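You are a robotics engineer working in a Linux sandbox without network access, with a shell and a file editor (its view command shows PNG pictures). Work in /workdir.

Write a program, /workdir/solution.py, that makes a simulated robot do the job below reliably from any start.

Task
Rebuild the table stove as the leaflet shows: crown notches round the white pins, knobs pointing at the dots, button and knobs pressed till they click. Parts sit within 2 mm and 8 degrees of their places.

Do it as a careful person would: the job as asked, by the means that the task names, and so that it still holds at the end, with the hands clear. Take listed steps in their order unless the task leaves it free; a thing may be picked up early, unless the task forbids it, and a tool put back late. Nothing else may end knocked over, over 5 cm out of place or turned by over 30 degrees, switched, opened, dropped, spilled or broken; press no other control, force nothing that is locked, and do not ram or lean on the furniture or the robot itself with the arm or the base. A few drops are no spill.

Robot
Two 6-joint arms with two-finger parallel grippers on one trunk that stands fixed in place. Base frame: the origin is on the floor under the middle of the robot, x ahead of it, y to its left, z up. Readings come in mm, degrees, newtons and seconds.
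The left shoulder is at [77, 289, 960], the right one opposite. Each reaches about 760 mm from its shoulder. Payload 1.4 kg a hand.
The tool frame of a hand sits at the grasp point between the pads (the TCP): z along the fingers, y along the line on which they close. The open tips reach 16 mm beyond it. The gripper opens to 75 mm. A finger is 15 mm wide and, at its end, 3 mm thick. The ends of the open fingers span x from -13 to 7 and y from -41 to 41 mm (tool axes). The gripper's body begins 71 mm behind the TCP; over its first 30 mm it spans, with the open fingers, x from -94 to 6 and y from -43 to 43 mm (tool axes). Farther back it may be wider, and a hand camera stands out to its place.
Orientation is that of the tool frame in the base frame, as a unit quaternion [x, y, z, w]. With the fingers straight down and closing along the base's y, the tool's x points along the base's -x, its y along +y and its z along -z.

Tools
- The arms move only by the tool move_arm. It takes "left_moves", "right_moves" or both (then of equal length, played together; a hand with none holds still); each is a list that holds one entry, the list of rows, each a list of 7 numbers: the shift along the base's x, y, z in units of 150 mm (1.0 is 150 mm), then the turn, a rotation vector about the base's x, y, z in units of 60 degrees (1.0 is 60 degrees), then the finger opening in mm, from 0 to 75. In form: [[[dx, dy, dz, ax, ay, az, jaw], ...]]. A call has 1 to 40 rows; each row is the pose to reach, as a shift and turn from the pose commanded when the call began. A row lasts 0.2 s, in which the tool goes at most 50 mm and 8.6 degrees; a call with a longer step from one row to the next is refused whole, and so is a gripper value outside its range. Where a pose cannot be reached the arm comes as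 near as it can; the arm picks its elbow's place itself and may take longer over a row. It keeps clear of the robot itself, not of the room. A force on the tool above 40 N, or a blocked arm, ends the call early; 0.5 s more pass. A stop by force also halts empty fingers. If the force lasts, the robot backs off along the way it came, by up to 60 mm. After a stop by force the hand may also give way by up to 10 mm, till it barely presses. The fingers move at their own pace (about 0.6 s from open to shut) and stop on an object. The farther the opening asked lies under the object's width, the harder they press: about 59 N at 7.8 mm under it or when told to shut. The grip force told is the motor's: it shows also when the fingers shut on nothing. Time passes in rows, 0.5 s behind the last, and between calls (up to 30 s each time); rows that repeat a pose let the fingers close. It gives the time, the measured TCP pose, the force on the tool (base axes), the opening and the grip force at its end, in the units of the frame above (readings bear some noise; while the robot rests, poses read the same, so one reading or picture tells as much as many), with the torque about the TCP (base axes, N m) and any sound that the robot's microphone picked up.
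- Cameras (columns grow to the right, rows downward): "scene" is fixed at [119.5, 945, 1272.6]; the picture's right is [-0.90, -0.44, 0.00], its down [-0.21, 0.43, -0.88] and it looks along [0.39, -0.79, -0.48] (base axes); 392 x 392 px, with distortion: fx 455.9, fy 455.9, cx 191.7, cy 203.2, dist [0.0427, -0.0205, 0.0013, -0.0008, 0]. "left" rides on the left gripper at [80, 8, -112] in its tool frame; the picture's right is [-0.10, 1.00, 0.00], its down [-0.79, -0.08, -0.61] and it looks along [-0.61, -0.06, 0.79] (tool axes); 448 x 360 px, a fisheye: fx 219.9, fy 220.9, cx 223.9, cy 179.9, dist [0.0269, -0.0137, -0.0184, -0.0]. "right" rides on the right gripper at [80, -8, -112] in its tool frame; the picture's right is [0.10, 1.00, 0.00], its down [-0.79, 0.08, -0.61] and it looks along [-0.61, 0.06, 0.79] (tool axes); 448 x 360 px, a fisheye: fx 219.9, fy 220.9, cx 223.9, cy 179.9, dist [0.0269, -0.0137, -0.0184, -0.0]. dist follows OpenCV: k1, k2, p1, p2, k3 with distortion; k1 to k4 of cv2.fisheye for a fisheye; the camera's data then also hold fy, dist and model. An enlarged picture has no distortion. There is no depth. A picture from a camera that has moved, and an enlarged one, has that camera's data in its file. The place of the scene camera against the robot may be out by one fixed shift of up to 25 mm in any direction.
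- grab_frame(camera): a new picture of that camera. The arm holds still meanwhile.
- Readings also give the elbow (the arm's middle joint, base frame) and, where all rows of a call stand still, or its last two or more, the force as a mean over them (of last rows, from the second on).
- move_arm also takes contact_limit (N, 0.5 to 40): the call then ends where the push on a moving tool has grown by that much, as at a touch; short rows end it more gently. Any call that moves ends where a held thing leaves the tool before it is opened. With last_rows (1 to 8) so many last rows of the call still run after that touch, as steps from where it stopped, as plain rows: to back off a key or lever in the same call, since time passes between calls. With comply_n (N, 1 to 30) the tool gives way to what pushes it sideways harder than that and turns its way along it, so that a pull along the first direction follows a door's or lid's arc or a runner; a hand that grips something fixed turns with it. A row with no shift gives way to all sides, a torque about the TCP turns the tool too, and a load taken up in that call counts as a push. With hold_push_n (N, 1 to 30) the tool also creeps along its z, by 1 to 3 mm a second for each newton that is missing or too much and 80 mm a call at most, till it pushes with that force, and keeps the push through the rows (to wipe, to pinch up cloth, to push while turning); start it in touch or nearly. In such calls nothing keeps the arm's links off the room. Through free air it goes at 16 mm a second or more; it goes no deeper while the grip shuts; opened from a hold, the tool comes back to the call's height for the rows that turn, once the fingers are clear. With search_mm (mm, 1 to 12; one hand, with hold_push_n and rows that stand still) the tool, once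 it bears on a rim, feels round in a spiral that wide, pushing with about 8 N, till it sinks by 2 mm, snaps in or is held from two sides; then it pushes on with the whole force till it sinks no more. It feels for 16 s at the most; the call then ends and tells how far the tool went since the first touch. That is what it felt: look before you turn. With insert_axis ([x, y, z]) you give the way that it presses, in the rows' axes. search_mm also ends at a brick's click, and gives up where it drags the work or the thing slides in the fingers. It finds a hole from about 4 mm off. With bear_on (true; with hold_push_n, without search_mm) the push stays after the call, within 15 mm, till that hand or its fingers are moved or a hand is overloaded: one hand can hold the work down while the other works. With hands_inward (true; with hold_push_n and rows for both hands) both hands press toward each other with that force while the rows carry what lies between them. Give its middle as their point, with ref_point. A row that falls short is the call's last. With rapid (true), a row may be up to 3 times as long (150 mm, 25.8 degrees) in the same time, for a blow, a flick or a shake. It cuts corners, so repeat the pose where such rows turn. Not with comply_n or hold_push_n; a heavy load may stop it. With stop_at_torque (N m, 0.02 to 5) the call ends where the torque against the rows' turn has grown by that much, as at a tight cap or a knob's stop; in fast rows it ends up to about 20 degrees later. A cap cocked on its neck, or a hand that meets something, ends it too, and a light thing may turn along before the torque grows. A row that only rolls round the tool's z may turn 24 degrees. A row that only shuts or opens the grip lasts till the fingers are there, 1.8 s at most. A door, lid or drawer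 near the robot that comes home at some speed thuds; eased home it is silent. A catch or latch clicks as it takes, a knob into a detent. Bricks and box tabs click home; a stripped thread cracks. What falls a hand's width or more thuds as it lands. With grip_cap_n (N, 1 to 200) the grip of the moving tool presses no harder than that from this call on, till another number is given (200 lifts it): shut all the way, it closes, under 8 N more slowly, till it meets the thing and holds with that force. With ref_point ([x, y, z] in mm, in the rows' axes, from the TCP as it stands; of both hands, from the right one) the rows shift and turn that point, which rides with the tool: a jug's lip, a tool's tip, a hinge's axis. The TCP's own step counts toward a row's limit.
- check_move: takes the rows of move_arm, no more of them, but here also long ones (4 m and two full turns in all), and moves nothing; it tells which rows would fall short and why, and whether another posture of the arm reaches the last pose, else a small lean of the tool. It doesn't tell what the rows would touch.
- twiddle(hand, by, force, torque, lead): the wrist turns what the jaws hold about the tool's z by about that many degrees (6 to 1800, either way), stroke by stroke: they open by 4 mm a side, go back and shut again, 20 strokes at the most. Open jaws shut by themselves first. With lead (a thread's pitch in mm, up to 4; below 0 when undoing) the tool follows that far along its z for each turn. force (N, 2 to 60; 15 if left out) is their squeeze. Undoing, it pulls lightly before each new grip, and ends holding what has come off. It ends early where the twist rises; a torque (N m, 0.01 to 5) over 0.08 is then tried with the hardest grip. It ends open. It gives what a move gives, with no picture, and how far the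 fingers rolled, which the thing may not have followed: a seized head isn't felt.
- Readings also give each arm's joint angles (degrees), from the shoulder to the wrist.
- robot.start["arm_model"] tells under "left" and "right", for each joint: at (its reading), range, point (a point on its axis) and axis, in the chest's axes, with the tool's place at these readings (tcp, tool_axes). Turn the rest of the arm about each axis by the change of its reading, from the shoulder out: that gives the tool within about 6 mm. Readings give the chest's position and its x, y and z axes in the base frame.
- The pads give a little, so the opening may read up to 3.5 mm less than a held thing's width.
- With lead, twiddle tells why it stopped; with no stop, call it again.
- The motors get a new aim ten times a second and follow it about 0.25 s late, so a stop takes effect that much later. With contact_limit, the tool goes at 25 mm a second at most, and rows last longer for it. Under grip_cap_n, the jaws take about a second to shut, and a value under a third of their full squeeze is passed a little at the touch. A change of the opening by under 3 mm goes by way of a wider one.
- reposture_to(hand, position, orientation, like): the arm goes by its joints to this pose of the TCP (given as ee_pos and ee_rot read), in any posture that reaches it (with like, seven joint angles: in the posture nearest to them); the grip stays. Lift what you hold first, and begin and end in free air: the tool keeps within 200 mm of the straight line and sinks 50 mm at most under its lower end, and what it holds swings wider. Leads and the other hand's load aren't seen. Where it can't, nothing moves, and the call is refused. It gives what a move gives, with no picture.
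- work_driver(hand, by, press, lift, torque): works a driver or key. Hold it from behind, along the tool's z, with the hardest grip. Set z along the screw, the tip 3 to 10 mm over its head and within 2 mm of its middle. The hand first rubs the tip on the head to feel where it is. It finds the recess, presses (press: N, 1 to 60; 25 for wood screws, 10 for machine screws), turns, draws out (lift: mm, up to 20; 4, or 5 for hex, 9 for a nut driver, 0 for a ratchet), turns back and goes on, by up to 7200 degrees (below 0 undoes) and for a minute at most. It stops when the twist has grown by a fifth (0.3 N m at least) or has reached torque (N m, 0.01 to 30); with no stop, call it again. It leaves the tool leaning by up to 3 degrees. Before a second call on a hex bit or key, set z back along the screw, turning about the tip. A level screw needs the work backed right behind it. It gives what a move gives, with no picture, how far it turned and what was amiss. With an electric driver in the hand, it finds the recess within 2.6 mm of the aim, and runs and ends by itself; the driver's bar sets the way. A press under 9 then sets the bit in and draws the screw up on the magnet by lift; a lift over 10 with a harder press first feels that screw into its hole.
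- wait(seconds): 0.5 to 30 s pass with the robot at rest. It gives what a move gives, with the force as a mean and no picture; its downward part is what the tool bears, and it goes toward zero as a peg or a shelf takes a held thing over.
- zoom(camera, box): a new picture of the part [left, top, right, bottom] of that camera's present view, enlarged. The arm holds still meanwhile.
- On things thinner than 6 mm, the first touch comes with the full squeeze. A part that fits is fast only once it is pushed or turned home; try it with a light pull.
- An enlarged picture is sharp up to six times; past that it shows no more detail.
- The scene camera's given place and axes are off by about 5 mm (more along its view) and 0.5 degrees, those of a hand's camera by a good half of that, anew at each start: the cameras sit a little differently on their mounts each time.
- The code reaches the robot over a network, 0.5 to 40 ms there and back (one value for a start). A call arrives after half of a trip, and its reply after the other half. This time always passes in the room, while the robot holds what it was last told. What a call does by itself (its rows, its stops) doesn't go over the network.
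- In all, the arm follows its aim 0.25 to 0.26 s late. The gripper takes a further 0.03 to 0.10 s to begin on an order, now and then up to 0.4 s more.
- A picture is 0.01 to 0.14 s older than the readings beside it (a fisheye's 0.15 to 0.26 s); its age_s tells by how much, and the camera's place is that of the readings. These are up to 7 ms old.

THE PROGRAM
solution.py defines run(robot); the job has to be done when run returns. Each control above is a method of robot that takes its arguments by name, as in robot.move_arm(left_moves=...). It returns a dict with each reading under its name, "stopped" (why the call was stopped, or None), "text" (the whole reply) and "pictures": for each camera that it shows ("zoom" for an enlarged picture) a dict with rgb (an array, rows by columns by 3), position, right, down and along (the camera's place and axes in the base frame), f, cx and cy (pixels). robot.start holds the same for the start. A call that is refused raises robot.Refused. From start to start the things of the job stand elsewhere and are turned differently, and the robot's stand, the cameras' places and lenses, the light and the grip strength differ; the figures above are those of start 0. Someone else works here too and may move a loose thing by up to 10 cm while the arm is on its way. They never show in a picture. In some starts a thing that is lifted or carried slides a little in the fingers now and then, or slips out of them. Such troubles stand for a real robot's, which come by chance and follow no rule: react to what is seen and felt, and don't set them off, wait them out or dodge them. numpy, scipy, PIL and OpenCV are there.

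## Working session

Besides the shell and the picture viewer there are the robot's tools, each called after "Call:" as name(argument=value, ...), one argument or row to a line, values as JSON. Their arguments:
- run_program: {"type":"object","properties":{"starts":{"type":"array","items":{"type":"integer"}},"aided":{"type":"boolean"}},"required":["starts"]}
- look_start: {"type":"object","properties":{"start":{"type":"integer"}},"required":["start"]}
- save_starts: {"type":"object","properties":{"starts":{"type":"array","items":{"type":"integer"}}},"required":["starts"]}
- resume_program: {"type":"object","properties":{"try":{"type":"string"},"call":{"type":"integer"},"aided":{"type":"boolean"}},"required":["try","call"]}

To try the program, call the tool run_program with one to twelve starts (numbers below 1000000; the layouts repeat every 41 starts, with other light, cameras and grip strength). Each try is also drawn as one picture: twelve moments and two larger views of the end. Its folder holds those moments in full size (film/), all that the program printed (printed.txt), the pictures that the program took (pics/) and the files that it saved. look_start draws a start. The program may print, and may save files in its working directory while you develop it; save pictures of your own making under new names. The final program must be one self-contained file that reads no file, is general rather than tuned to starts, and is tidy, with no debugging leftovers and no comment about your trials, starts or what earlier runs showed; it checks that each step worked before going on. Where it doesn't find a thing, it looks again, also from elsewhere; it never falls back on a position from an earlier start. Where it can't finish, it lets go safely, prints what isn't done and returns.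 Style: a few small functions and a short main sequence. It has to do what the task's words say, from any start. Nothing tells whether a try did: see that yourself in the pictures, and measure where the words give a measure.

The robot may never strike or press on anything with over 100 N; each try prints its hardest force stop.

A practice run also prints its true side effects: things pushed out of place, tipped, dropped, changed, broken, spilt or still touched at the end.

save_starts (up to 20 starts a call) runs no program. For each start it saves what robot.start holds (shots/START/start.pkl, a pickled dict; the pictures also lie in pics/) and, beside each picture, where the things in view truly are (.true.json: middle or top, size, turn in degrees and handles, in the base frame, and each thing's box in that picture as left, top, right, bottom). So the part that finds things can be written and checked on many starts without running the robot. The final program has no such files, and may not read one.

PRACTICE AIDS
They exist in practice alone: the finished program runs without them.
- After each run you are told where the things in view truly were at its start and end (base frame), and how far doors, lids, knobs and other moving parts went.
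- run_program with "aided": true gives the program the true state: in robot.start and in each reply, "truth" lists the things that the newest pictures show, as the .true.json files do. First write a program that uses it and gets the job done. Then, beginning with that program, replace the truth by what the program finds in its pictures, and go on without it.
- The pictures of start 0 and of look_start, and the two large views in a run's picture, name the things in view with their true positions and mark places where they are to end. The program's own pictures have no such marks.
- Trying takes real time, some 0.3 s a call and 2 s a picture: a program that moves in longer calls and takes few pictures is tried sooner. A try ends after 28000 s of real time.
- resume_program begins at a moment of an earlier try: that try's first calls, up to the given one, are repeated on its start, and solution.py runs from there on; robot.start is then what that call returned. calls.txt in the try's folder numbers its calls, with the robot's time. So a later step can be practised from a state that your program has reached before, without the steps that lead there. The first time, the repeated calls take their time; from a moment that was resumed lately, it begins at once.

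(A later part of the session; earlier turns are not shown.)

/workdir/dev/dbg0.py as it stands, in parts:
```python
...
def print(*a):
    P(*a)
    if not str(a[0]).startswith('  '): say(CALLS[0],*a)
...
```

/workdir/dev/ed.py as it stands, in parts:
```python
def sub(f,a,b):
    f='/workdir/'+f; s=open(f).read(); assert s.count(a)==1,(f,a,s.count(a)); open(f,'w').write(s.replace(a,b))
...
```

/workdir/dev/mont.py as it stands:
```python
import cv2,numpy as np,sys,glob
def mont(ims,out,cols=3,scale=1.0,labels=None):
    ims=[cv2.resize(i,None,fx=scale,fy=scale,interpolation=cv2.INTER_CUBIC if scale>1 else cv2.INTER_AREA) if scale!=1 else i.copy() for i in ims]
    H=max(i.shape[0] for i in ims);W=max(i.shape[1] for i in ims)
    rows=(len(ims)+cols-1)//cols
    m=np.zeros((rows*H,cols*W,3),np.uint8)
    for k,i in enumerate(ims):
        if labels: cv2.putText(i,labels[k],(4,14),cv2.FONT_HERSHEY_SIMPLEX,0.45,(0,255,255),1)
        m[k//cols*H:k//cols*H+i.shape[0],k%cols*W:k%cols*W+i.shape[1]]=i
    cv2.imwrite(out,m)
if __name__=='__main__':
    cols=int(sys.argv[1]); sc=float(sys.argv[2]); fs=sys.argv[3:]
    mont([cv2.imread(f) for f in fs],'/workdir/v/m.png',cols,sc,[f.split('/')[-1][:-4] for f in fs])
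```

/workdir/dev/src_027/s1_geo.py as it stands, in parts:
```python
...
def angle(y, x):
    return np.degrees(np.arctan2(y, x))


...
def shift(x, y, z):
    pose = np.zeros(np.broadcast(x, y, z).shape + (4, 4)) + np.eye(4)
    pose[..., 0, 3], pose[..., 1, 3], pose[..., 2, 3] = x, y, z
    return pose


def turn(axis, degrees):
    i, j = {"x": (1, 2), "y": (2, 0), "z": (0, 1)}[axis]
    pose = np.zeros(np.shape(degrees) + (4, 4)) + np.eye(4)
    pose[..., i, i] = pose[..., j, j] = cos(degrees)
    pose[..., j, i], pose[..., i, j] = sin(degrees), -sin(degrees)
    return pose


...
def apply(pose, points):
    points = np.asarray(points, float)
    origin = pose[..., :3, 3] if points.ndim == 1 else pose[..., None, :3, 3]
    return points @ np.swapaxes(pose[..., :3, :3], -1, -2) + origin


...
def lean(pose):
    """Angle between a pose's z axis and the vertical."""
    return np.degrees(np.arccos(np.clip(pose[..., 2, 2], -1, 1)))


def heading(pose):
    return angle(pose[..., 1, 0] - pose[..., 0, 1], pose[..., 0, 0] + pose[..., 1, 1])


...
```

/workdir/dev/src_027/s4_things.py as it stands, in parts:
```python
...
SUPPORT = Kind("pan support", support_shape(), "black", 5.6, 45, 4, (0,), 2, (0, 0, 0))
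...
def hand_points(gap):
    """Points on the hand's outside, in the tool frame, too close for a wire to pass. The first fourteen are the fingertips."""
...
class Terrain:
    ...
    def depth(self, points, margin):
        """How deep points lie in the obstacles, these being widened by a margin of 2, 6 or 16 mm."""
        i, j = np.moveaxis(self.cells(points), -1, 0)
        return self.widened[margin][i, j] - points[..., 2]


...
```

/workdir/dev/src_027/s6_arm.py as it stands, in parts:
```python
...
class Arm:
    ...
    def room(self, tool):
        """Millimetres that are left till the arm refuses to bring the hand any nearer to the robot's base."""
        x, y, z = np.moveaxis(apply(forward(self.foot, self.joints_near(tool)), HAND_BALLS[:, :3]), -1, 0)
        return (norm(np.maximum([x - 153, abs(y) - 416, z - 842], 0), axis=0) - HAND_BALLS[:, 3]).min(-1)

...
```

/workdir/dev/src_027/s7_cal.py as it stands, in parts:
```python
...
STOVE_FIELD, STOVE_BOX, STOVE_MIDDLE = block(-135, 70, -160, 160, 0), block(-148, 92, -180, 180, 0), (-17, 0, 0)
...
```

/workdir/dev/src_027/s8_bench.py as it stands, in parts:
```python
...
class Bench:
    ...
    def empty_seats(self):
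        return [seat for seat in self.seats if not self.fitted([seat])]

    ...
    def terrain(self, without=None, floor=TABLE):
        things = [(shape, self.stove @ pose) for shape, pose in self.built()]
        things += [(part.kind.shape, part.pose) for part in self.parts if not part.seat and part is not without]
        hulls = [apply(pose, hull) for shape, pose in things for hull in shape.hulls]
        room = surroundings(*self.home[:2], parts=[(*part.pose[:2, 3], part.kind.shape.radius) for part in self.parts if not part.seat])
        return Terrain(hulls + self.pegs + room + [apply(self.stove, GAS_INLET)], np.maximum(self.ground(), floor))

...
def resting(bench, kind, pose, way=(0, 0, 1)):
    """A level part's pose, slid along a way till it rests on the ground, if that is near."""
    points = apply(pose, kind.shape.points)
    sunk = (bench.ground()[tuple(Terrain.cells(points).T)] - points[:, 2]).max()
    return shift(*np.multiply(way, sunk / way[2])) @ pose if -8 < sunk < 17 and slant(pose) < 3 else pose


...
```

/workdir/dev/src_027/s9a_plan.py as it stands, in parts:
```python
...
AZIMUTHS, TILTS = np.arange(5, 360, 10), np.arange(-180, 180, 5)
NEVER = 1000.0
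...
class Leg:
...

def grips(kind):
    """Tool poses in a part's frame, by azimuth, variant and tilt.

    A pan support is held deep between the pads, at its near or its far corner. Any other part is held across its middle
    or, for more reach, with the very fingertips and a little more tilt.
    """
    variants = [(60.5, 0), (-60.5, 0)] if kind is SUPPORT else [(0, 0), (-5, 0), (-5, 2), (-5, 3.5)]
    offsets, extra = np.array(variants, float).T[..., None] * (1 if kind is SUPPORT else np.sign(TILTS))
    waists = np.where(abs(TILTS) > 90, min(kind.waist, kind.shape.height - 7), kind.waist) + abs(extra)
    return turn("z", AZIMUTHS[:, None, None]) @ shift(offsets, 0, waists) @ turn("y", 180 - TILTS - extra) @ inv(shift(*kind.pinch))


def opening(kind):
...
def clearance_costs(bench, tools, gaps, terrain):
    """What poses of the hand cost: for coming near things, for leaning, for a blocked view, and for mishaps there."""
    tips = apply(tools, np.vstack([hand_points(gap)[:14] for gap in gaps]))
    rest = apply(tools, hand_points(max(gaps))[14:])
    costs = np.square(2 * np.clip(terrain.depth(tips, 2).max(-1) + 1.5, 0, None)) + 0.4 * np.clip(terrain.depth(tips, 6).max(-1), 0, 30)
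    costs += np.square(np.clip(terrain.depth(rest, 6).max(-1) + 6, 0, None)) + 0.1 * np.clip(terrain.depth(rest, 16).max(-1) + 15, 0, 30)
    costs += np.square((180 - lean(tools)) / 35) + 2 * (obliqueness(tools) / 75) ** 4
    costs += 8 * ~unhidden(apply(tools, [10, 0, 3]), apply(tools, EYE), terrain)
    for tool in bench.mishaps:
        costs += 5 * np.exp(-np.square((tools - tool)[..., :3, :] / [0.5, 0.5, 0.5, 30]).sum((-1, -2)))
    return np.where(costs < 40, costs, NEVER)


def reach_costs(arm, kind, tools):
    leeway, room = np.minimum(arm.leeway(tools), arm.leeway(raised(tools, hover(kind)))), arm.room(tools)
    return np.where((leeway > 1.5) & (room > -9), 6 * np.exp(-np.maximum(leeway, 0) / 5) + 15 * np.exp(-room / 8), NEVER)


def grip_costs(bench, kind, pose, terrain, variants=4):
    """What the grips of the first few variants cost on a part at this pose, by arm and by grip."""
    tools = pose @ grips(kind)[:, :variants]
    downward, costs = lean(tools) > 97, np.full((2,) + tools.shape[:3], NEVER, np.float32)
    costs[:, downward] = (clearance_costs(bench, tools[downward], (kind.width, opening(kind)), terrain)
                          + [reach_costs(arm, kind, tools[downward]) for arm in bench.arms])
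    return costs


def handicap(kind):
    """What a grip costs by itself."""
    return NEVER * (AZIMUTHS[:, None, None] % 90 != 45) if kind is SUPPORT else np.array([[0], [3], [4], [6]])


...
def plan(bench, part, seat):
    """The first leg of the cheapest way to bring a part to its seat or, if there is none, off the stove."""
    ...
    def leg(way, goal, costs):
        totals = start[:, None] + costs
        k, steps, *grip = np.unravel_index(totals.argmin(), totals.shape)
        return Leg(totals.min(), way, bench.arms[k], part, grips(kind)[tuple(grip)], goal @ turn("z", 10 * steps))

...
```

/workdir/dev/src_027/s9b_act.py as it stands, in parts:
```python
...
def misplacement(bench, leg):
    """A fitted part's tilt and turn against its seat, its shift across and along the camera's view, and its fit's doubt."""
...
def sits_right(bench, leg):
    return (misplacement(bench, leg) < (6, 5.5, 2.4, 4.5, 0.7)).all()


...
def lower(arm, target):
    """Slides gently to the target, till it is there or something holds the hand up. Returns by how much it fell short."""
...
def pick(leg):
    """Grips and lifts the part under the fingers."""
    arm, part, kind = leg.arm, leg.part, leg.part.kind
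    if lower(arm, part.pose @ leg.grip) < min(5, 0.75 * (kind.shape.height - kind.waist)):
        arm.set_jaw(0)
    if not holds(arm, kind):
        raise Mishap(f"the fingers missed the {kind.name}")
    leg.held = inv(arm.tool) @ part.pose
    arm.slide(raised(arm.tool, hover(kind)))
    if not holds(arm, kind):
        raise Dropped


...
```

```bash
cd /workdir && cat dev/t63.py; echo ------; cat dev/t64.py; echo ------; cat dev/t17.py; echo -----; cat dev/ed.py; echo ----; cat dev/t20.py; echo ----; cat dev/t62.py; echo ---; cat dev/t54.py
```

```text
from ut import *
exec(open('dbg0.py').read().split("def restore")[1].split("@wrap")[0].join(["def restore",""]))
L=load('027_start46'); b=restore(None,L[108]); kind=CAPS[0]; part=b.loose(kind)[0]; terrain=b.terrain(without=part); pose=resting(b,kind,part.pose)
if __name__=='__main__':
    print(pose[:3,3],[a.flaws.round(1) for a in b.arms])
    def balls(arm,tool):
        x, y, z = np.moveaxis(apply(forward(arm.foot, arm.joints_near(tool)), HAND_BALLS[:, :3]), -1, 0)
        return (norm(np.maximum([x - 153, abs(y) - 416, z - 842], 0), axis=0) - HAND_BALLS[:, 3])
    T=pose@grips(kind); rows=[]
    for k,arm in enumerate(b.arms):
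        for a in range(36):
            for v in range(4):
                for t in range(28,45):
                    tool=T[a,v,t]; lw=min(arm.leeway(tool),arm.leeway(raised(tool,55)))
                    if lw<0: continue
                    r=balls(arm,tool)
                    if r.min()<-12: continue
                    tips=apply(tool,np.vstack([hand_points(g)[:14] for g in (52,62)])); rest=apply(tool,hand_points(62)[14:]); d=terrain.depth(rest,6); d2=terrain.depth(rest,2)
                    rows.append((r.min(),arm.side,angle(tool[1,0],tool[0,0]),v,TILTS[t],lw,r.round(),terrain.depth(tips,2).max(),d.max(),hand_points(62)[14:][d.argmax()].round(),d2.max(),clearance_costs(b,tool[None],(52,62),terrain)[0]))
    for r in sorted(rows,key=lambda r:-r[0]):
        if r[10]<8: print('room %.1f %s xdir %.0f var %d tilt %d leeway %.0f balls %s tips %.1f rest6 %.1f %s rest2 %.1f cost %.0f'%r)
------
from t63 import *
def balls(arm,tool):
    x, y, z = np.moveaxis(apply(forward(arm.foot, arm.joints_near(tool)), HAND_BALLS[:, :3]), -1, 0)
    return (norm(np.maximum([x - 153, abs(y) - 416, z - 842], 0), axis=0) - HAND_BALLS[:, 3])
T=pose@grips(kind); rows=[]
for k,arm in enumerate(b.arms):
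    for a in range(36):
        for v in (0,1,3):
            for t in range(26,47):
                tool=T[a,v,t]; xd=angle(tool[1,0],tool[0,0])
                if abs(xd)>60: continue
                lw=arm.leeway(tool),arm.leeway(raised(tool,55)); r=balls(arm,tool)
                if r.min()<-5 or lw[0]<-8: continue
                tips=apply(tool,np.vstack([hand_points(g)[:14] for g in (52,62)])); rest=apply(tool,hand_points(62)[14:]); d=terrain.depth(rest,6); d2=terrain.depth(rest,2)
                rows.append((r.min(),arm.side,xd,v,TILTS[t],np.round(lw),arm.joints_near(tool).round(),terrain.depth(tips,2).max(),d.max(),hand_points(62)[14:][d.argmax()].round(),d2.max()))
for r in sorted(rows,key=lambda r:-r[0]):
    if r[10]<12: print('room %.1f %s xdir %.0f var %d tilt %d leeway %s j %s tips %.1f rest6 %.1f %s rest2 %.1f'%r)
------
# offline planning on the true layouts
from ut import *
from t13 import kind_of
from t11 import fake_arms
TR=pickle.load(open('truths.pkl','rb'))
def fake_bench(s):
    T=TR[s]; arms=fake_arms(f'start{s}'); st=[t for t in T if t['name']=='table stove'][0]
    for a in arms: a.flaws[0]=1e-6
    S=shift(*st['centre'][:2],STOVE_TOP)@turn('z',st['yaw']+90)@shift(17,0,0); b=Bench(arms,S,1)
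    bb=[t for t in T if t['name']=='burner board'] or [dict(centre=[st['centre'][0]-25,st['centre'][1]-326],yaw=-90)]
    sb=[t for t in T if t['name']=='support board'] or [dict(centre=[st['centre'][0]-15,st['centre'][1]+300],yaw=-90)]
    for t,x,y in ((bb[0],145,110),(sb[0],160,85)):
        P=shift(*t['centre'][:2],748)@turn('z',t['yaw']+90); b.boards.append(apply(P,block(-x,x,-y,y,0)))
        if x==145: b.pegs=[apply(P,circle(0,o,7.5,r)) for o,r in ((76,19),(-76,14))]
    G=Terrain(b.boards+b.pegs)
    for t in T:
        if any(w in t['name'] for w in('board','table','leaflet')): continue
        k=kind_of(t['name']); ds=np.arange(0,360,10.); P=shift(*t['centre'])@turn('z',ds)@turn('y',t['tilt'])@turn('z',t['yaw']+90-ds)@shift(*-k.shape.middle)
        pts=apply(P,k.shape.points); d=(G.heights[tuple(np.moveaxis(G.cells(pts),-1,0))]-pts[...,2]); P=P[np.clip(d,0,None).sum(1).argmin()]
        if t['tilt']>60 and s==27: P=shift(*t['centre'])@turn('z',90)@turn('y',90)@shift(*-k.shape.middle)
        b.parts.append(Part(k,P))
    return b
if __name__=='__main__':
  for s in map(int,sys.argv[1:]):
    b=fake_bench(s); out=[]; t=time.time()
    for seat in b.seats:
        txt=seat.kind.name.split()[-1][:4]+':'
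        if not b.loose(seat.kind): continue
        for n in range(5):
            leg=min((plan(b,p,seat) for p in b.loose(seat.kind)),key=lambda l:l.cost)
            if leg.cost>=NEVER: txt+='FAIL'; b.parts.remove(b.loose(seat.kind)[0]); break
            txt+='%s%d/%d'%(leg.arm.side[0].upper(),180-lean(leg.grip),leg.cost)+{'seat':'','stop':'>','turn':'~'}[leg.way]; leg.part.pose=leg.goal
            if leg.way=='seat': leg.part.seat=seat; break
        out.append(txt)
    print(s,' '.join(out),'%.0fs'%(time.time()-t),flush=True)
-----
def sub(f,a,b):
    f='/workdir/'+f; s=open(f).read(); assert s.count(a)==1,(f,a,s.count(a)); open(f,'w').write(s.replace(a,b))
def between(f,a,b,new):
    f='/workdir/'+f; s=open(f).read(); i=s.index(a); j=s.index(b,i) if b else len(s); open(f,'w').write(s[:i]+new+s[j:])
----
from ut import *
K={k.name:k for k in KINDS}
def show(run,idx,scale=4,size=620,cols=2,raw=True):
    L=load(run); ims=[]
    for i in idx:
        e=L[i]; v=mkview(e); f=[f for f in e['fits'] if f[0]!='stove'][-1]; sh=K[f[0]].shape
        pts=apply(f[1],sh.points)
        if raw: ims.append(crop(cv2.resize(v.rgb[...,::-1],None,fx=scale,fy=scale,interpolation=cv2.INTER_CUBIC),v,pts,scale,size))
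        ims.append(crop(draw(v,sh,f[1],scale),v,pts,scale,size))
    mont(ims,'/workdir/v/m.png',cols)
if __name__=='__main__': show(sys.argv[1],list(map(int,sys.argv[2:])),cols=4,size=450)
def both(run,idx,cols=3,scale=1.4):
    L=load(run); ims=[]
    for i in idx:
        e=L[i]; v=mkview(e); im=cv2.resize(v.rgb[...,::-1],None,fx=scale,fy=scale,interpolation=cv2.INTER_CUBIC)
        for f in e['fits']:
            if f[0]=='stove':
                sh=Assembly([(STOVE_SHAPES[e['large']],np.eye(4))]+[(K[n].shape,p) for n,p in e['built']],e['seat'][:3,3],130); im=draw(v,sh,f[1],scale,(0,255,0),im)
            else: im=draw(v,K[f[0]].shape,f[1],scale,im=im)
        ims.append(im)
    mont(ims,'/workdir/v/m.png',cols,1,[str(i) for i in idx])
----
from ut import *
K={k.name:k for k in KINDS}; n=0; D=[]
for run in sys.argv[1:]:
    L=load(run)
    for i,e in enumerate(L):
        if e['kind']!='look' or 'prior' not in e or len(e['fits'])!=1: continue
        name,old,s=e['fits'][0]; k=K[name]; v=mkview(e); p=e['prior']
        if e['tag']=='measure_loose' and p[2,3]<780 and s<0.4: continue
        f=track(v,k,p,{'measure_held':6,'measure_loose':14}.get(e['tag'],8),p[:3,2] if e['tag']=='measure_held' else None); d=apart(old,f.pose); D.append((*d,f.score-s))
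        if d[0]>1.5 or d[1]>2.5: print(run,i,e['tag'],name,'%.2f->%.2f'%(s,f.score),'old',to_twist(inv(p)@old).round(1),'new',to_twist(inv(p)@f.pose).round(1))
D=np.array(D); print(len(D),np.percentile(D,[50,90,99],axis=0))
---
import re,sys,glob,numpy as np
from collections import defaultdict
np.set_printoptions(precision=2,suppress=True,linewidth=170)
R=defaultdict(list); B=[]
for f in sorted(sum([glob.glob(f'/workdir/runs/{r}_start*/all.txt') for r in sys.argv[1:]],[])):
    rev=False
    for l in open(f):
        if 'REVIEW' in l: rev=True
        if 'reviewed' in l: rev=False
        m=re.search(r'seated\? (.*?) \[(.*)\]',l)
        if m:
            v=np.array(m[2].split(),float); R[rev,m[1].split()[-1]].append(v)
            if v.max()>0.75: print(f.split('/')[-2],rev,l.strip())
        m=re.search(r'brass (\S+)',l)
        if m: B.append(float(m[1]))
for k in sorted(R): v=np.array(R[k]); print(k,len(v),'max',v.max(0),'mean',v.mean(0))
print('brass',np.sort(B)[:10],len(B))
```

```bash
cd /workdir && grep -n -A60 "LEG .* large cap" runs/027_start46/all.txt | head -120
```

```text
101: 313  566 LEG seat large cap left cost 60.9 tilt 8 off 5 [214. 145. 740.] -> [402. 331. 831.]
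102- 315  572   v109 measure_loose 0.83 [-0.7  0.4  0.  -1.4 -2.5  1. ]
103- 323  584   move l {'contact_limit': 16} [3.94 0.54] z 767.9 F [-2.2  0.6  0.5] left hand out of reach, approached as far as the arm can: row 6 (row 6: the arm would meet the robot's body; short by 4.0 mm and 0.0 degrees)
104- 324  585   move l {'contact_limit': 16} [4.16 0.49] z 767.9 F [-0.9  1.2  0.7] left hand out of reach, approached as far as the arm can: row 2 (row 2: the arm would meet the robot's body; short by 4.0 mm and 1.0 degrees)
105- 324  585   lower short 3.7 [-1.2  0.9] F [-0.9  1.2  0.7]
106- 326  588 Trying again: the fingers missed the large cap
107- 328  592 v110 [212. 143. 740.] large cap 0.78 [214. 142. 740.] tilt 0;
108: 328  592 LEG seat large cap left cost 62.1 tilt 8 off 5 [214. 142. 740.] -> [402. 331. 831.]
109- 330  597   v112 measure_loose 0.86 [-0.2  0.4 -0.  -2.1  0.7  0.5]
110- 338  610   move l {'contact_limit': 16} [4.09 0.54] z 767.7 F [-0.2 -0.9  1.4] left hand out of reach, approached as far as the arm can: row 6 (row 6: the arm would meet the robot's body; short by 4.0 mm and 0.0 degrees)
111- 339  610   move l {'contact_limit': 16} [4.43 0.45] z 767.7 F [-1.  -0.6  1. ] left hand out of reach, approached as far as the arm can: row 2 (row 2: the arm would meet the robot's body; short by 4.0 mm and 0.0 degrees)
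112- 339  610   lower short 4.1 [-0.2  1.1] F [-1.  -0.6  1. ]
113- 341  613 Trying again: the fingers missed the large cap
114- 343  618 v113 [212. 143. 740.] large cap 0.82 [214. 142. 740.] tilt 0;
115: 343  618 LEG seat large cap left cost 66.1 tilt 8 off 5 [214. 142. 740.] -> [402. 331. 831.]
116- 345  622   v115 measure_loose 0.86 [-0.1  0.4 -0.  -1.1  0.9  0.5]
117- 352  633   move l {'contact_limit': 16} [3.65 0.37] z 767.6 F [-0.6  0.   2.4] left hand out of reach, approached as far as the arm can: row 6 (row 6: the arm would meet the robot's body; short by 4.0 mm and 0.0 degrees)
118- 353  634   move l {'contact_limit': 16} [4.34 0.34] z 767.8 F [-1.4  0.7  0.1] left hand out of reach, approached as far as the arm can: row 2 (row 2: the arm would meet the robot's body; short by 4.0 mm and 0.0 degrees)
119- 353  634   lower short 4.2 [-0.7 -0.4] F [-1.4  0.7  0.1]
120- 355  637 Trying again: the fingers missed the large cap
121- 357  641 v116 [213. 143. 740.] large cap 0.80 [213. 141. 740.] tilt 0;
122- 357  641 Trying again: no grip was found for the large cap
123- 359  644 v118 [213. 141. 740.] large cap 0.79 [213. 141. 740.] tilt 0;
124- 359  644 Trying again: no grip was found for the large cap
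125- 361  647 v120 [213. 141. 740.] large cap 0.75 [213. 141. 740.] tilt 0;
126- 361  647 Trying again: no grip was found for the large cap
127- 363  650 v122 [213. 141. 740.] large cap 0.78 [213. 141. 740.] tilt 0;
128- 363  650 Trying again: no grip was found for the large cap
129- 365  653 v124 [213. 141. 740.] large cap 0.80 [213. 141. 740.] tilt 0;
130- 365  653 Trying again: no grip was found for the large cap
131- 367  656 v126 [213. 141. 740.] large cap 0.83 [213. 141. 740.] tilt 0;
132- 367  656 Trying again: no grip was found for the large cap
133- 369  658 v128 [213. 141. 740.] large cap 0.85 [213. 141. 740.] tilt 0;
134- 369  658 Trying again: no grip was found for the large cap
135- 371  661 v130 [213. 141. 740.] large cap 0.76 [213. 141. 740.] tilt 0;
136- 371  661 Trying again: no grip was found for the large cap
137- 373  664 v132 [213. 141. 740.] large cap 0.75 [213. 141. 740.] tilt 0;
138- 373  664 Trying again: no grip was found for the large cap
139- 375  667 v134 [213. 141. 740.] large cap 0.76 [213. 141. 740.] tilt 0;
140- 375  667 Trying again: no grip was found for the large cap
141- 377  670 v136 [213. 141. 740.] large cap 0.83 [213. 141. 740.] tilt 0;
142- 377  670 Trying again: no grip was found for the large cap
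143- 379  673 v138 [213. 141. 740.] large cap 0.76 [213. 141. 740.] tilt 0;
144- 379  673 Trying again: no grip was found for the large cap
145- 381  676 v140 [213. 141. 740.] large cap 0.75 [213. 141. 740.] tilt 0;
146- 381  676 Trying again: no grip was found for the large cap
147- 383  679 v142 [213. 141. 740.] large cap 0.81 [213. 141. 740.] tilt 0;
148- 383  679 Trying again: no grip was found for the large cap
149- 385  682 v144 [213. 141. 740.] large cap 0.77 [213. 141. 740.] tilt 0;
150- 385  682 Trying again: no grip was found for the large cap
151- 387  684 v146 [213. 141. 740.] large cap 0.77 [213. 141. 740.] tilt 0;
152- 387  684 Trying again: no grip was found for the large cap
153- 389  687 v148 [213. 141. 740.] large cap 0.78 [213. 141. 740.] tilt 0;
154- 389  687 Trying again: no grip was found for the large cap
155- 391  690 v150 [213. 141. 740.] large cap 0.82 [213. 141. 740.] tilt 0;
156- 391  690 Trying again: no grip was found for the large cap
157- 393  693 v152 [213. 142. 740.] large cap 0.76 [213. 141. 740.] tilt 0;
158- 393  693 Trying again: no grip was found for the large cap
159- 395  697 v154 [213. 142. 740.] large cap 0.82 [213. 141. 740.] tilt 0;
160- 395  697 Trying again: no grip was found for the large cap
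161- 397  700 v156 [213. 142. 740.] large cap 0.81 [213. 141. 740.] tilt 0;
162- 397  700 Trying again: no grip was found for the large cap
163- 398  704 Traceback (most recent call last):
164-  File "solution.py", line 1949, in _
165-    old(robot)
166-    ~~~^^^^^^^
167-  File "solution.py", line 1824, in run
168-    undone = [seat.kind.name for seat in bench.empty_seats()] + ["the last check"] * bench.doubted
169-                                                                ~~~~~~~~~~~~~~~~~~~^~~~~~~~~~~~~~~
170-TypeError: can't multiply sequence by non-int of type 'numpy.bool'
171-
172- 398  704 END calls 398 pics 127 real 1269 cpu 157
```

```bash
cd /workdir/dev && cat ut.py; python t63.py | head -40; echo; python t64.py | head -30
```

```text
from sol import *
import pickle,sys,time,glob
from mont import mont
np.set_printoptions(precision=2, suppress=True, linewidth=170)
def load(run): return pickle.load(open(f'/workdir/runs/{run}/log.pkl','rb'))
def mkview(e,pose=None,white=None):
    v=View(dict(rgb=e['rgb'],f=e['f'],cx=e['c'][0],cy=e['c'][1]),e['pose'] if pose is None else pose,e.get('white',np.ones(3)) if white is None else white)
    tool=v.pose@inv(e['pose'])@e['tool']
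    v.cover([apply(tool,h) for h in finger_hulls(e['gap'])])
    return v
def draw(v,shape,pose,scale=2,col=(255,0,255),im=None):
    if im is None: im=cv2.resize(v.rgb[...,::-1],None,fx=scale,fy=scale,interpolation=cv2.INTER_CUBIC)
    px=v.project(apply(pose,shape.edges(apply(inv(pose),v.eye))[:,:3]))
    for u in px[v.shows(px)]:
        u=np.round((u+.5)*scale-.5).astype(int); im[u[1]-(scale>1.5):u[1]+1+(scale>1.5),u[0]-(scale>1.5):u[0]+1+(scale>1.5)]=col
        if scale<=1.5: pass
    return im
def crop(im,v,pts,scale,size=600):
    px=(v.project(pts)+.5)*scale; c=(px.min(0)+px.max(0))/2; h=max((px.max(0)-px.min(0)).max()/2*1.1,20)
    return cv2.resize(cv2.getRectSubPix(im,(int(2*h),int(2*h)),tuple(np.round(c).tolist())),(size,size),interpolation=cv2.INTER_NEAREST if 2*h<size else cv2.INTER_AREA)
[213.65 145.06 740.07] [array([ 0.4, -0.4,  2.5,  0.8,  0.9, -0.3,  0. , -0.2,  0.7, -1.2,  0. , -0. ,  0.1, -1.9,  1. , -3.1, 10.3, -2.7,  1. ]), array([-0. ,  0.7, -1.9, -3.7,  2.2, -2.1,  0. ,  0.3,  0.2,  0.8,  0. ,  0.2,  0. ,  2.1, -0.3, -0.6, -8.4, -4.8,  1.9])]
room 2.4 right xdir -165 var 1 tilt 5 leeway 19 balls [18.  2. 34. 50.] tips -2.8 rest6 17.7 [-36. -42. -22.] rest2 4.8 cost 1000
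room 1.1 right xdir -175 var 0 tilt 5 leeway 19 balls [24.  1. 45. 49.] tips -2.8 rest6 17.8 [-36. -42. -22.] rest2 4.9 cost 1000
room 0.9 right xdir -175 var 1 tilt 5 leeway 19 balls [19.  1. 40. 44.] tips -2.8 rest6 4.9 [-48. -46. -34.] rest2 4.9 cost 1000
room 0.6 right xdir -165 var 2 tilt 5 leeway 21 balls [15.  1. 33. 49.] tips -4.6 rest6 14.5 [-36. -42. -22.] rest2 1.2 cost 1000
room -0.5 right xdir 175 var 1 tilt 5 leeway 19 balls [19. -1. 46. 38.] tips -2.8 rest6 4.9 [-48. -46. -34.] rest2 4.4 cost 1000
room -0.8 right xdir -175 var 2 tilt 5 leeway 21 balls [16. -1. 39. 43.] tips -4.6 rest6 1.3 [-48. -46. -34.] rest2 1.3 cost 1000
room -0.8 left xdir -165 var 1 tilt 5 leeway 23 balls [ 9. -1. 24. 42.] tips -2.8 rest6 17.7 [-36. -42. -22.] rest2 4.8 cost 1000
room -0.8 right xdir -165 var 3 tilt 5 leeway 23 balls [13. -1. 32. 48.] tips -6.1 rest6 12.1 [-36. -42. -22.] rest2 -1.4 cost 1000
room -1.5 left xdir -175 var 1 tilt 5 leeway 23 balls [10. -2. 30. 36.] tips -2.8 rest6 4.9 [-48. -46. -34.] rest2 4.9 cost 1000
room -1.6 left xdir -175 var 0 tilt 5 leeway 24 balls [15. -2. 36. 41.] tips -2.8 rest6 17.8 [-36. -42. -22.] rest2 4.9 cost 1000
room -1.9 left xdir -165 var 2 tilt 5 leeway 22 balls [ 6. -2. 23. 41.] tips -4.6 rest6 14.5 [-36. -42. -22.] rest2 1.2 cost 1000
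room -2.1 right xdir 175 var 2 tilt 5 leeway 20 balls [16. -2. 46. 37.] tips -4.7 rest6 0.8 [-48.  46. -34.] rest2 0.8 cost 1000
room -2.1 right xdir -175 var 3 tilt 5 leeway 22 balls [14. -2. 39. 43.] tips -6.1 rest6 -1.4 [-48. -46. -34.] rest2 -1.4 cost 32
room -2.3 left xdir 175 var 1 tilt 5 leeway 24 balls [10. -2. 37. 30.] tips -2.8 rest6 4.9 [-48. -46. -34.] rest2 4.4 cost 1000
room -2.7 left xdir -175 var 2 tilt 5 leeway 22 balls [ 7. -3. 29. 35.] tips -4.6 rest6 1.3 [-48. -46. -34.] rest2 1.3 cost 1000
room -2.9 left xdir -165 var 3 tilt 5 leeway 21 balls [ 3. -3. 22. 40.] tips -6.1 rest6 12.1 [-36. -42. -22.] rest2 -1.4 cost 1000
room -3.4 right xdir 175 var 3 tilt 5 leeway 21 balls [14. -3. 45. 36.] tips -6.1 rest6 -1.8 [-48.  46. -34.] rest2 -1.8 cost 28
room -3.4 left xdir 175 var 2 tilt 5 leeway 22 balls [ 7. -3. 35. 28.] tips -4.7 rest6 0.8 [-48.  46. -34.] rest2 0.8 cost 1000
room -3.7 left xdir -175 var 3 tilt 5 leeway 21 balls [ 4. -4. 28. 34.] tips -6.1 rest6 -1.4 [-48. -46. -34.] rest2 -1.4 cost 32
room -4.4 left xdir 175 var 3 tilt 5 leeway 21 balls [ 4. -4. 34. 27.] tips -6.1 rest6 -1.8 [-48.  46. -34.] rest2 -1.8 cost 28
room -4.7 right xdir 165 var 3 tilt 5 leeway 19 balls [13. -5. 51. 30.] tips -6.1 rest6 11.7 [-36.  42. -22.] rest2 -1.8 cost 1000
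room -5.1 left xdir 165 var 3 tilt 5 leeway 21 balls [ 3. -5. 40. 21.] tips -6.1 rest6 11.7 [-36.  42. -22.] rest2 -1.8 cost 1000
room -7.3 right xdir -165 var 1 tilt 10 leeway 25 balls [11. -7. 31. 48.] tips -2.5 rest6 14.7 [-36. -42. -22.] rest2 3.6 cost 1000
room -8.4 right xdir -175 var 0 tilt 10 leeway 23 balls [17. -8. 43. 47.] tips -2.5 rest6 3.5 [  89.  -20. -104.] rest2 3.5 cost 1000
room -8.6 right xdir -175 var 1 tilt 10 leeway 24 balls [12. -9. 38. 42.] tips -2.5 rest6 3.5 [  89.  -20. -104.] rest2 3.5 cost 1000
room -9.1 left xdir -165 var 1 tilt 10 leeway 20 balls [ 1. -9. 21. 39.] tips -2.5 rest6 14.7 [-36. -42. -22.] rest2 3.6 cost 1000
room -9.4 right xdir -165 var 2 tilt 10 leeway 27 balls [ 8. -9. 31. 47.] tips -4.4 rest6 5.3 [  89.  -20. -104.] rest2 5.3 cost 1000
room -9.7 right xdir 175 var 0 tilt 10 leeway 22 balls [ 17. -10.  49.  41.] tips -2.5 rest6 14.3 [-36.  42. -22.] rest2 3.4 cost 1000
room -9.8 right xdir 175 var 1 tilt 10 leeway 22 balls [ 12. -10.  44.  36.] tips -2.5 rest6 3.4 [  89.  -20. -104.] rest2 3.4 cost 1000
room -9.8 right xdir -155 var 3 tilt 10 leeway 31 balls [  5. -10.  24.  52.] tips -5.8 rest6 31.9 [  7.  52. -58.] rest2 6.8 cost 1000
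room -9.9 left xdir -175 var 1 tilt 10 leeway 20 balls [  2. -10.  27.  33.] tips -2.5 rest6 3.5 [  89.  -20. -104.] rest2 3.5 cost 1000
room -10.0 left xdir -175 var 0 tilt 10 leeway 21 balls [  7. -10.  32.  38.] tips -2.5 rest6 3.5 [  89.  -20. -104.] rest2 3.5 cost 1000
room -10.6 right xdir -175 var 2 tilt 10 leeway 25 balls [  9. -11.  37.  41.] tips -4.4 rest6 5.2 [  89.  -20. -104.] rest2 5.2 cost 1000
room -10.7 left xdir -165 var 2 tilt 10 leeway 19 balls [ -2. -11.  19.  37.] tips -4.4 rest6 5.3 [  89.  -20. -104.] rest2 5.3 cost 1000
room -10.7 left xdir 175 var 1 tilt 10 leeway 20 balls [  2. -11.  33.  27.] tips -2.5 rest6 3.4 [  89.  -20. -104.] rest2 3.4 cost 1000
room -10.7 left xdir 175 var 0 tilt 10 leeway 21 balls [  7. -11.  39.  32.] tips -2.5 rest6 14.3 [-36.  42. -22.] rest2 3.4 cost 1000
room -11.0 right xdir 165 var 1 tilt 10 leeway 20 balls [ 11. -11.  51.  30.] tips -2.5 rest6 14.4 [-36.  42. -22.] rest2 3.3 cost 1000
room -11.0 right xdir -165 var 3 tilt 10 leeway 29 balls [  6. -11.  30.  46.] tips -5.8 rest6 6.7 [  89.  -20. -104.] rest2 6.7 cost 1000
room -11.1 left xdir -155 var 3 tilt 10 leeway 19 balls [ -6. -11.  12.  42.] tips -5.8 rest6 31.9 [  7.  52. -58.] rest2 6.8 cost 1000

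room -4.0 right xdir -4 var 0 tilt 35 leeway [-1. -7.] j [  63.   70.   45.   82.   30. -115.] tips -1.5 rest6 24.3 [ 104.  -20. -124.] rest2 9.4
```

```bash
cd /workdir/dev && python - <<'E'
from ed import *
sub('src/s9a_plan.py','''    A pan support is held deep between the pads, at its near or its far corner. Any other part is held across its middle
    or, for more reach, with the very fingertips and a little more tilt.
    """
    variants = [(60.5, 0), (-60.5, 0)] if kind is SUPPORT else [(0, 0), (-5, 0), (-5, 2), (-5, 3.5)]
    offsets, extra = np.array(variants, float).T[..., None] * (1 if kind is SUPPORT else np.sign(TILTS))
    waists = np.where(abs(TILTS) > 90, min(kind.waist, kind.shape.height - 7), kind.waist) + abs(extra)
    return turn("z", AZIMUTHS[:, None, None]) @ shift(offsets, 0, waists) @ turn("y", 180 - TILTS - extra) @ inv(shift(*kind.pinch))
''','''    A pan support is held deep between the pads, at its near or its far corner. Any other part is held across its middle
    or, where room is short, with the very fingertips.
    """
    offsets, rises, extra, _ = variants(kind).T[..., None]
    sign = 1 if kind is SUPPORT else np.sign(TILTS)
    waists = np.where(abs(TILTS) > 90, min(kind.waist, kind.shape.height - 7), kind.waist) + rises
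    hands = shift(sign * offsets, 0, waists) @ turn("y", 180 - TILTS - sign * extra) @ inv(shift(*kind.pinch))
    return turn("z", AZIMUTHS[:, None, None]) @ hands
''')
sub('src/s9a_plan.py','''def grips(kind):''','''def variants(kind):
    """Rows of a grip's offset from the axis, its rise over the waist, its added tilt, and what it costs."""
    if kind is SUPPORT:
        return np.array([(60.5, 0, 0, 0), (-60.5, 0, 0, 0)])
    return np.array([(0, 0, 0, 0), (-5, 0, 0, 3), (-5, 2, 2, 4), (-5, 3.5, 3.5, 6), (-4, 3, -2.5, 7), (-5, 3, 0, 7)])


def grips(kind):''')
sub('src/s9a_plan.py','''    costs += np.square(np.clip(terrain.depth(rest, 6).max(-1) + 6, 0, None)) + 0.1 * np.clip(terrain.depth(rest, 16).max(-1) + 15, 0, 30)
''','''    costs += 2 * np.square(np.clip(terrain.depth(rest, 2).max(-1), 0, None)) + np.square(np.clip(terrain.depth(rest, 6).max(-1) + 6, 0, 5.5))
    costs += 0.1 * np.clip(terrain.depth(rest, 16).max(-1) + 15, 0, 30)
''')
sub('src/s9a_plan.py','''    for tool in bench.mishaps:
        costs += 5 * np.exp(-np.square((tools - tool)[..., :3, :] / [0.5, 0.5, 0.5, 30]).sum((-1, -2)))
    return np.where(costs < 40, costs, NEVER)
''','''    costs[costs > 55] = NEVER
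    for tool in bench.mishaps:
        costs += 5 * np.exp(-np.square((tools - tool)[..., :3, :] / [0.5, 0.5, 0.5, 30]).sum((-1, -2)))
    return costs
''')
sub('src/s9a_plan.py','''    return np.where((leeway > 1.5) & (room > -9), 6 * np.exp(-np.maximum(leeway, 0) / 5) + 15 * np.exp(-room / 8), NEVER)
''','''    costs = 6 * np.exp(-np.maximum(leeway, 0) / 5) + 15 * np.exp(-room / 8) + 2 * np.minimum(room, 0) ** 2
    return np.where((leeway > 1.5) & (room > -9), costs, NEVER)
''')
sub('src/s9a_plan.py','''def grip_costs(bench, kind, pose, terrain, variants=4):
    """What the grips of the first few variants cost on a part at this pose, by arm and by grip."""
    tools = pose @ grips(kind)[:, :variants]''','''def grip_costs(bench, kind, pose, terrain, first=None):
    """What the grips, or those of the first few variants, cost on a part at this pose, by arm and by grip."""
    tools = pose @ grips(kind)[:, :first]''')
sub('src/s9a_plan.py','''    return NEVER * (AZIMUTHS[:, None, None] % 90 != 45) if kind is SUPPORT else np.array([[0], [3], [4], [6]])
''','''    return variants(kind)[:, 3:] + NEVER * (kind is SUPPORT) * (AZIMUTHS[:, None, None] % 90 != 45)
''')
sub('src/s9b_act.py','''    if lower(arm, part.pose @ leg.grip) < min(5, 0.75 * (kind.shape.height - kind.waist)):
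''','''    to_spare = np.clip(0.75 * (kind.shape.height - apply(leg.grip, kind.pinch)[2]), 1.8, 5)
    if lower(arm, part.pose @ leg.grip) < to_spare:
''')
sub('src/s9b_act.py','''        undone = [seat.kind.name for seat in bench.empty_seats()] + ["the last check"] * bench.doubted
''','''        undone = [seat.kind.name for seat in bench.empty_seats()] + (["the last check"] if bench.doubted else [])
''')
sub('src/s9b_act.py','''    return (misplacement(bench, leg) < (6, 5.5, 2.4, 4.5, 0.7)).all()''','''    return all(misplacement(bench, leg) < (6, 5.5, 2.4, 4.5, 0.7))''')
E
./build.sh dev/dbg0.py; cd /workdir/dev; cat > t65.py <<'E'
from t63 import *
seat=[s for s in b.empty_seats() if s.kind is kind][0]
for n in range(5):
    t=time.time(); leg=plan(b,part,seat); tool=pose@leg.grip
    tips=apply(tool,np.vstack([hand_points(g)[:14] for g in (52,62)])); rest=apply(tool,hand_points(62)[14:])
    print(leg.way,leg.arm.side,'%.1f'%leg.cost,'tilt %.1f'%(180-lean(leg.grip)),apply(leg.grip,kind.pinch).round(1),'xdir %.0f'%angle(tool[1,0],tool[0,0]),'room %.1f'%leg.arm.room(tool),'rest2 %.1f rest6 %.1f'%(terrain.depth(rest,2).max(),terrain.depth(rest,6).max()),'%.1fs'%(time.time()-t))
    b.mishaps.append(tool)
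E
python t65.py
```

```text
seat left 66.2 tilt 5.0 [-5.   0.4 10.2] xdir 175 room 0.8 rest2 1.4 rest6 1.9 1.0s
seat left 68.4 tilt 5.0 [-4.8 -1.3 10.2] xdir -165 room 2.3 rest2 1.8 rest6 14.7 1.0s
seat left 73.1 tilt 5.0 [-5.   0.4 10.2] xdir 175 room 0.8 rest2 1.4 rest6 1.9 0.9s
seat left 75.3 tilt 5.0 [-4.8 -1.3 10.2] xdir -165 room 2.3 rest2 1.8 rest6 14.7 0.9s
seat left 80.0 tilt 5.0 [-5.   0.4 10.2] xdir 175 room 0.8 rest2 1.4 rest6 1.9 0.9s
```

```bash
cd /workdir/dev; cat > t66.py <<'E'
from t63 import *
print(b.home,heading(b.stove),apply(b.stove,STOVE_BOX)[:,0].round())
seat=[s for s in b.empty_seats() if s.kind is kind][0]; p0=part.pose.copy()
for dx in (-20,-15,-10,-6,-3,0,3,6,10,14):
    part.pose=shift(dx,0,0)@p0; pose=resting(b,kind,part.pose)
    leg=plan(b,part,seat); tool=pose@leg.grip
    tips=apply(tool,np.vstack([hand_points(g)[:14] for g in (52,62)])); rest=apply(tool,hand_points(62)[14:])
    print(dx,leg.way,leg.arm.side,'%.1f'%leg.cost,'tilt %.1f'%(180-lean(leg.grip)),apply(leg.grip,kind.pinch).round(1),'xdir %.0f'%angle(tool[1,0],tool[0,0]),'room %.1f'%leg.arm.room(tool),'rest2 %.1f rest6 %.1f'%(terrain.depth(rest,2).max(),terrain.depth(rest,6).max()))
E
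python t66.py
```

```text
[386.59 242.46 802.1 ] 0.7374723116041441 [258. 498. 493. 253.]
-20 stop right 23.7 tilt 0.0 [ 0.  -0.   9.2] xdir -175 room 11.2 rest2 -4.9 rest6 -4.9
-15 stop right 27.0 tilt 2.5 [-4.  -0.3 10.2] xdir -175 room 8.0 rest2 -8.5 rest6 -8.5
-10 stop right 30.8 tilt 5.0 [-5.  -0.4 10.2] xdir -175 room 3.7 rest2 -8.3 rest6 -8.3
-6 seat left 60.9 tilt 5.0 [-5.  -0.4 10.2] xdir -175 room 1.6 rest2 -8.3 rest6 1.9
-3 stop right 60.8 tilt 8.5 [-4.8 -1.3 10.7] xdir -165 room -0.9 rest2 -1.4 rest6 -1.4
0 seat left 66.2 tilt 5.0 [-5.   0.4 10.2] xdir 175 room 0.8 rest2 1.4 rest6 1.9
3 seat left 66.2 tilt 5.0 [-5.   0.4 10.2] xdir 175 room 0.8 rest2 1.4 rest6 14.4
6 seat left 68.0 tilt 5.0 [-5.  -0.4 10.2] xdir -175 room 1.5 rest2 1.9 rest6 14.8
10 seat left 1001.3 tilt 20.0 [0.  0.  7.2] xdir -145 room 38.9 rest2 43.9 rest6 43.9
14 seat left 1001.2 tilt 20.0 [0.  0.  7.2] xdir -145 room 41.9 rest2 43.9 rest6 43.9
```

```bash
cd /workdir; grep -n -A48 "LEG seat button" runs/027_start67/all.txt | cut -c1-150 | head -70; cd dev; python t20.py 027_start67 176 178 180 182
```

```text
178: 506  863 LEG seat button right cost 2.0 tilt 25 off 0 [ 324. -352.  740.] -> [385. 133. 803.]
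179- 509  872   v166 measure_loose 0.53 [ 0.7 -0.6  0.1 -0.5  1.2 -2.3]
180- 512  876   v167 measure_loose 0.01 [ 0.2 -0.3 -0.  -6.1 -8.7 -0.6]
181- 514  880 Trying again: the button is not where it lay
182- 516  883 v168 [ 323. -350.  740.] nothing
183- 520  889 scan 2 views ['button']
184- 522  892 v172 [ 316. -412.  740.] button 0.63 [ 317. -412.  740.] tilt 1; button 0.56 [ 317. -411.  757.] tilt 180;
185: 522  892 LEG seat button right cost 2.1 tilt 25 off 0 [ 317. -412.  740.] -> [385. 133. 803.]
186- 524  897   v174 measure_loose 0.60 [ 0.8  0.4 -0.  -2.   0.6 -2. ]
187- 528  903   v175 measure_loose 0.60 [ 0.1  0.2 -0.  -0.4  2.3 -0.4]
188- 534  912   gap 16.7 off [-0.1  0.   0.2 -0.7 -0.  -0.5]
189- 537  922   v176 measure_held 0.64 [-0.3 -0.2  0.   1.  -2.8 -0.5]
190- 538  922   v177 stove 0.62 [-0.1  0.7  0.1  0.2 -0.4  0.5]
191- 542  927   v178 measure_held 0.74 [-9.   6.6 -0.  -1.9 -2.7 -2.7]
192- 543  927   v179 stove 0.58 [-0.1  0.7  0.   0.7 -0.5  1. ]
193- 547  933   v180 measure_held 0.36 [ 0.3 -0.6 -0.  -0.1 -0.1  3. ]
194- 547  933   v180 measure_held 0.42 [ 0.3 -0.2 -0.   0.  -0.1  1.9]
195- 548  933   v181 stove 0.59 [-0.1  0.5  0.1 -1.1  0.7  0.7]
196- 552  940   v182 measure_held 0.61 [ 8.4 -6.2  0.   1.5  2.3  1.4]
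197- 553  940   v183 stove 0.56 [-0.1  0.5  0.1 -1.   0.6  0.6]
198- 557  945   v184 measure_held 0.48 [ 0.2  0.9 -0.  -0.4 -0.2 -1.4]
199- 557  945   v184 measure_held 0.62 [ 0. -0. -0. -0.  0. -0.]
200- 558  945   v185 stove 0.62 [-0.1  0.7  0.   0.5 -1.   0.4]
201- 562  951   v186 measure_held 0.75 [-9.2  6.4  0.  -1.8 -2.8 -2.6]
202- 563  951   v187 stove 0.59 [ 0.   0.6  0.   1.  -0.2  1.4]
203- 567  956   v188 measure_held 0.61 [-0.1 -0.   0.   0.  -0.   0.2]
204- 572  970   v189 measure_held 0.69 [ 9.5 -6.3  0.   1.5  2.4  2.8]
205- 577  978 Trying again: the button keeps turning in the fingers
206- 577  978 REVIEW
207- 582  992 v191 [ 315. -408.  740.] button 0.70 [ 317. -407.  740.] tilt 2; button 0.57 [ 316. -407.  757.] tilt 180;
208- 584  999   v192 misplacement 0.81 [ 0.6  0.4  0.2 -0.8  0.6  0.6]
209- 585  999   v193 stove 0.53 [ 0.5  0.7  0.1 -0.7  0.8  0.8]
210- 585  999   seated? knob [0.06 0.01 0.14 0.   0.27]
211- 587 1002   v194 misplacement 0.63 [ 0.1  0.2  0.4  0.2 -0.7 -1.6]
212- 588 1002   v195 stove 0.60 [-0.1  0.4  0.1 -0.1 -0.6 -0.6]
213- 588 1002   seated? pan support [0.05 0.05 0.3  0.16 0.53]
214- 590 1007   v196 misplacement 0.62 [ 0.3  0.2  0.   0.6 -1.2 -0.3]
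215- 591 1007   v197 stove 0.56 [ 0.2  0.1 -0.   0.7 -0.7  0. ]
216- 591 1007   seated? pan support [0.02 0.01 0.26 0.03 0.54]
217- 593 1011   v198 misplacement 0.89 [ 0.2  0.2 -0.  -0.1  1.4 -1.6]
218- 594 1011   v199 stove 0.59 [ 0.   0.5  0.2 -0.6  0.1 -1. ]
219- 594 1011   seated? small cap [0.05 0.   0.27 0.29 0.15]
220- 596 1015   v200 misplacement 0.81 [ 0.1  0.1 -0.  -0.1  0.2 -1.3]
221- 597 1015   v201 stove 0.54 [ 0.2  0.2  0.   0.4 -0.5 -0.8]
222- 597 1015   seated? large cap [0.02 0.   0.33 0.15 0.27]
223- 599 1018   v202 shows_under 0.88 [ 0.2  0.2 -0.  -0.1  1.1 -2.2]
224- 599 1018   brass 0.89 px 1671 facing 0.75
225- 601 1021   v203 shows_under 0.82 [ 0.1  0.2 -0.  -0.9  0.2 -0.9]
226- 601 1021   brass 0.93 px 2724 facing 0.65
227- 601 1021   reviewed [0. 0. 0. 0. 0. 0.]
228: 601 1021 LEG seat button right cost 3.8 tilt 25 off 0 [ 317. -407.  740.] -> [385. 133. 803.]
229- 603 1027   v205 measure_loose 0.64 [-0.4 -1.5  0.  -0.  -0.1 -2.3]
230- 606 1031   v206 measure_loose 0.71 [-0.5  0.4 -0.  -0.1  1.  -0.9]
231- 612 1040   gap 17.0 off [-0.  -0.1  0.3 -0.1  0.4 -0.3]
232- 615 1046   v207 measure_held 0.74 [ 0.7  0.3  0.  -1.2  1.2 -0.4]
233- 616 1046   v208 stove 0.56 [-0.1  0.1  0.1 -0.7  1.  -1.2]
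234- 619 1050   v209 measure_held 0.73 [ 0.3 -0.1  0.  -0.2 -0.2  0.3]
235- 620 1050   v210 stove 0.56 [-0.1  0.2  0.2 -1.5  1.8 -0.8]
236- 624 1056   v211 measure_held 0.75 [ 0.  -0.1 -0.  -0.  -0.   0. ]
237- 625 1056   v212 stove 0.57 [-0.1  0.2  0.1 -1.   1.5 -0.6]
238- 627 1060   insert 1 calls 1 [-0.6  0.1  3. ] F [1.6 0.9 0.8]
239- 628 1062   move r {} [4.67 0.27] z 823.9 F [0.  1.8 7.8] heard: snap
240- 629 1063   press True calls 2 [-0.6  0.3 -0.5] F [-0.6 -1.5  0.7]
241- 632 1066   v213 misplacement 0.58 [-1.2 -0.   0.   0.7  0.2  0.1]
242- 633 1066   v214 stove 0.56 [ 0.1 -0.   0.2 -1.   1.4 -0.3]
243- 633 1066   seated? button [0.2  0.   0.16 0.23 0.6 ]
244- 633 1066 LEG seat knob right cost 0.9 tilt 0 off 0 [ 362. -296.  748.] -> [385.  45. 803.]
245- 635 1073   v216 measure_loose 0.81 [ 0.2 -0.   0.5  0.8  0.3 -3. ]
246- 637 1076   v217 measure_loose 0.78 [ 0.1 -0.1 -0.2 -0.5 -0.5 -0.3]
247- 642 1084   gap 27.8 off [ 0.2  0.2 -0.2 -0.3 -0.8 -0.3]
```

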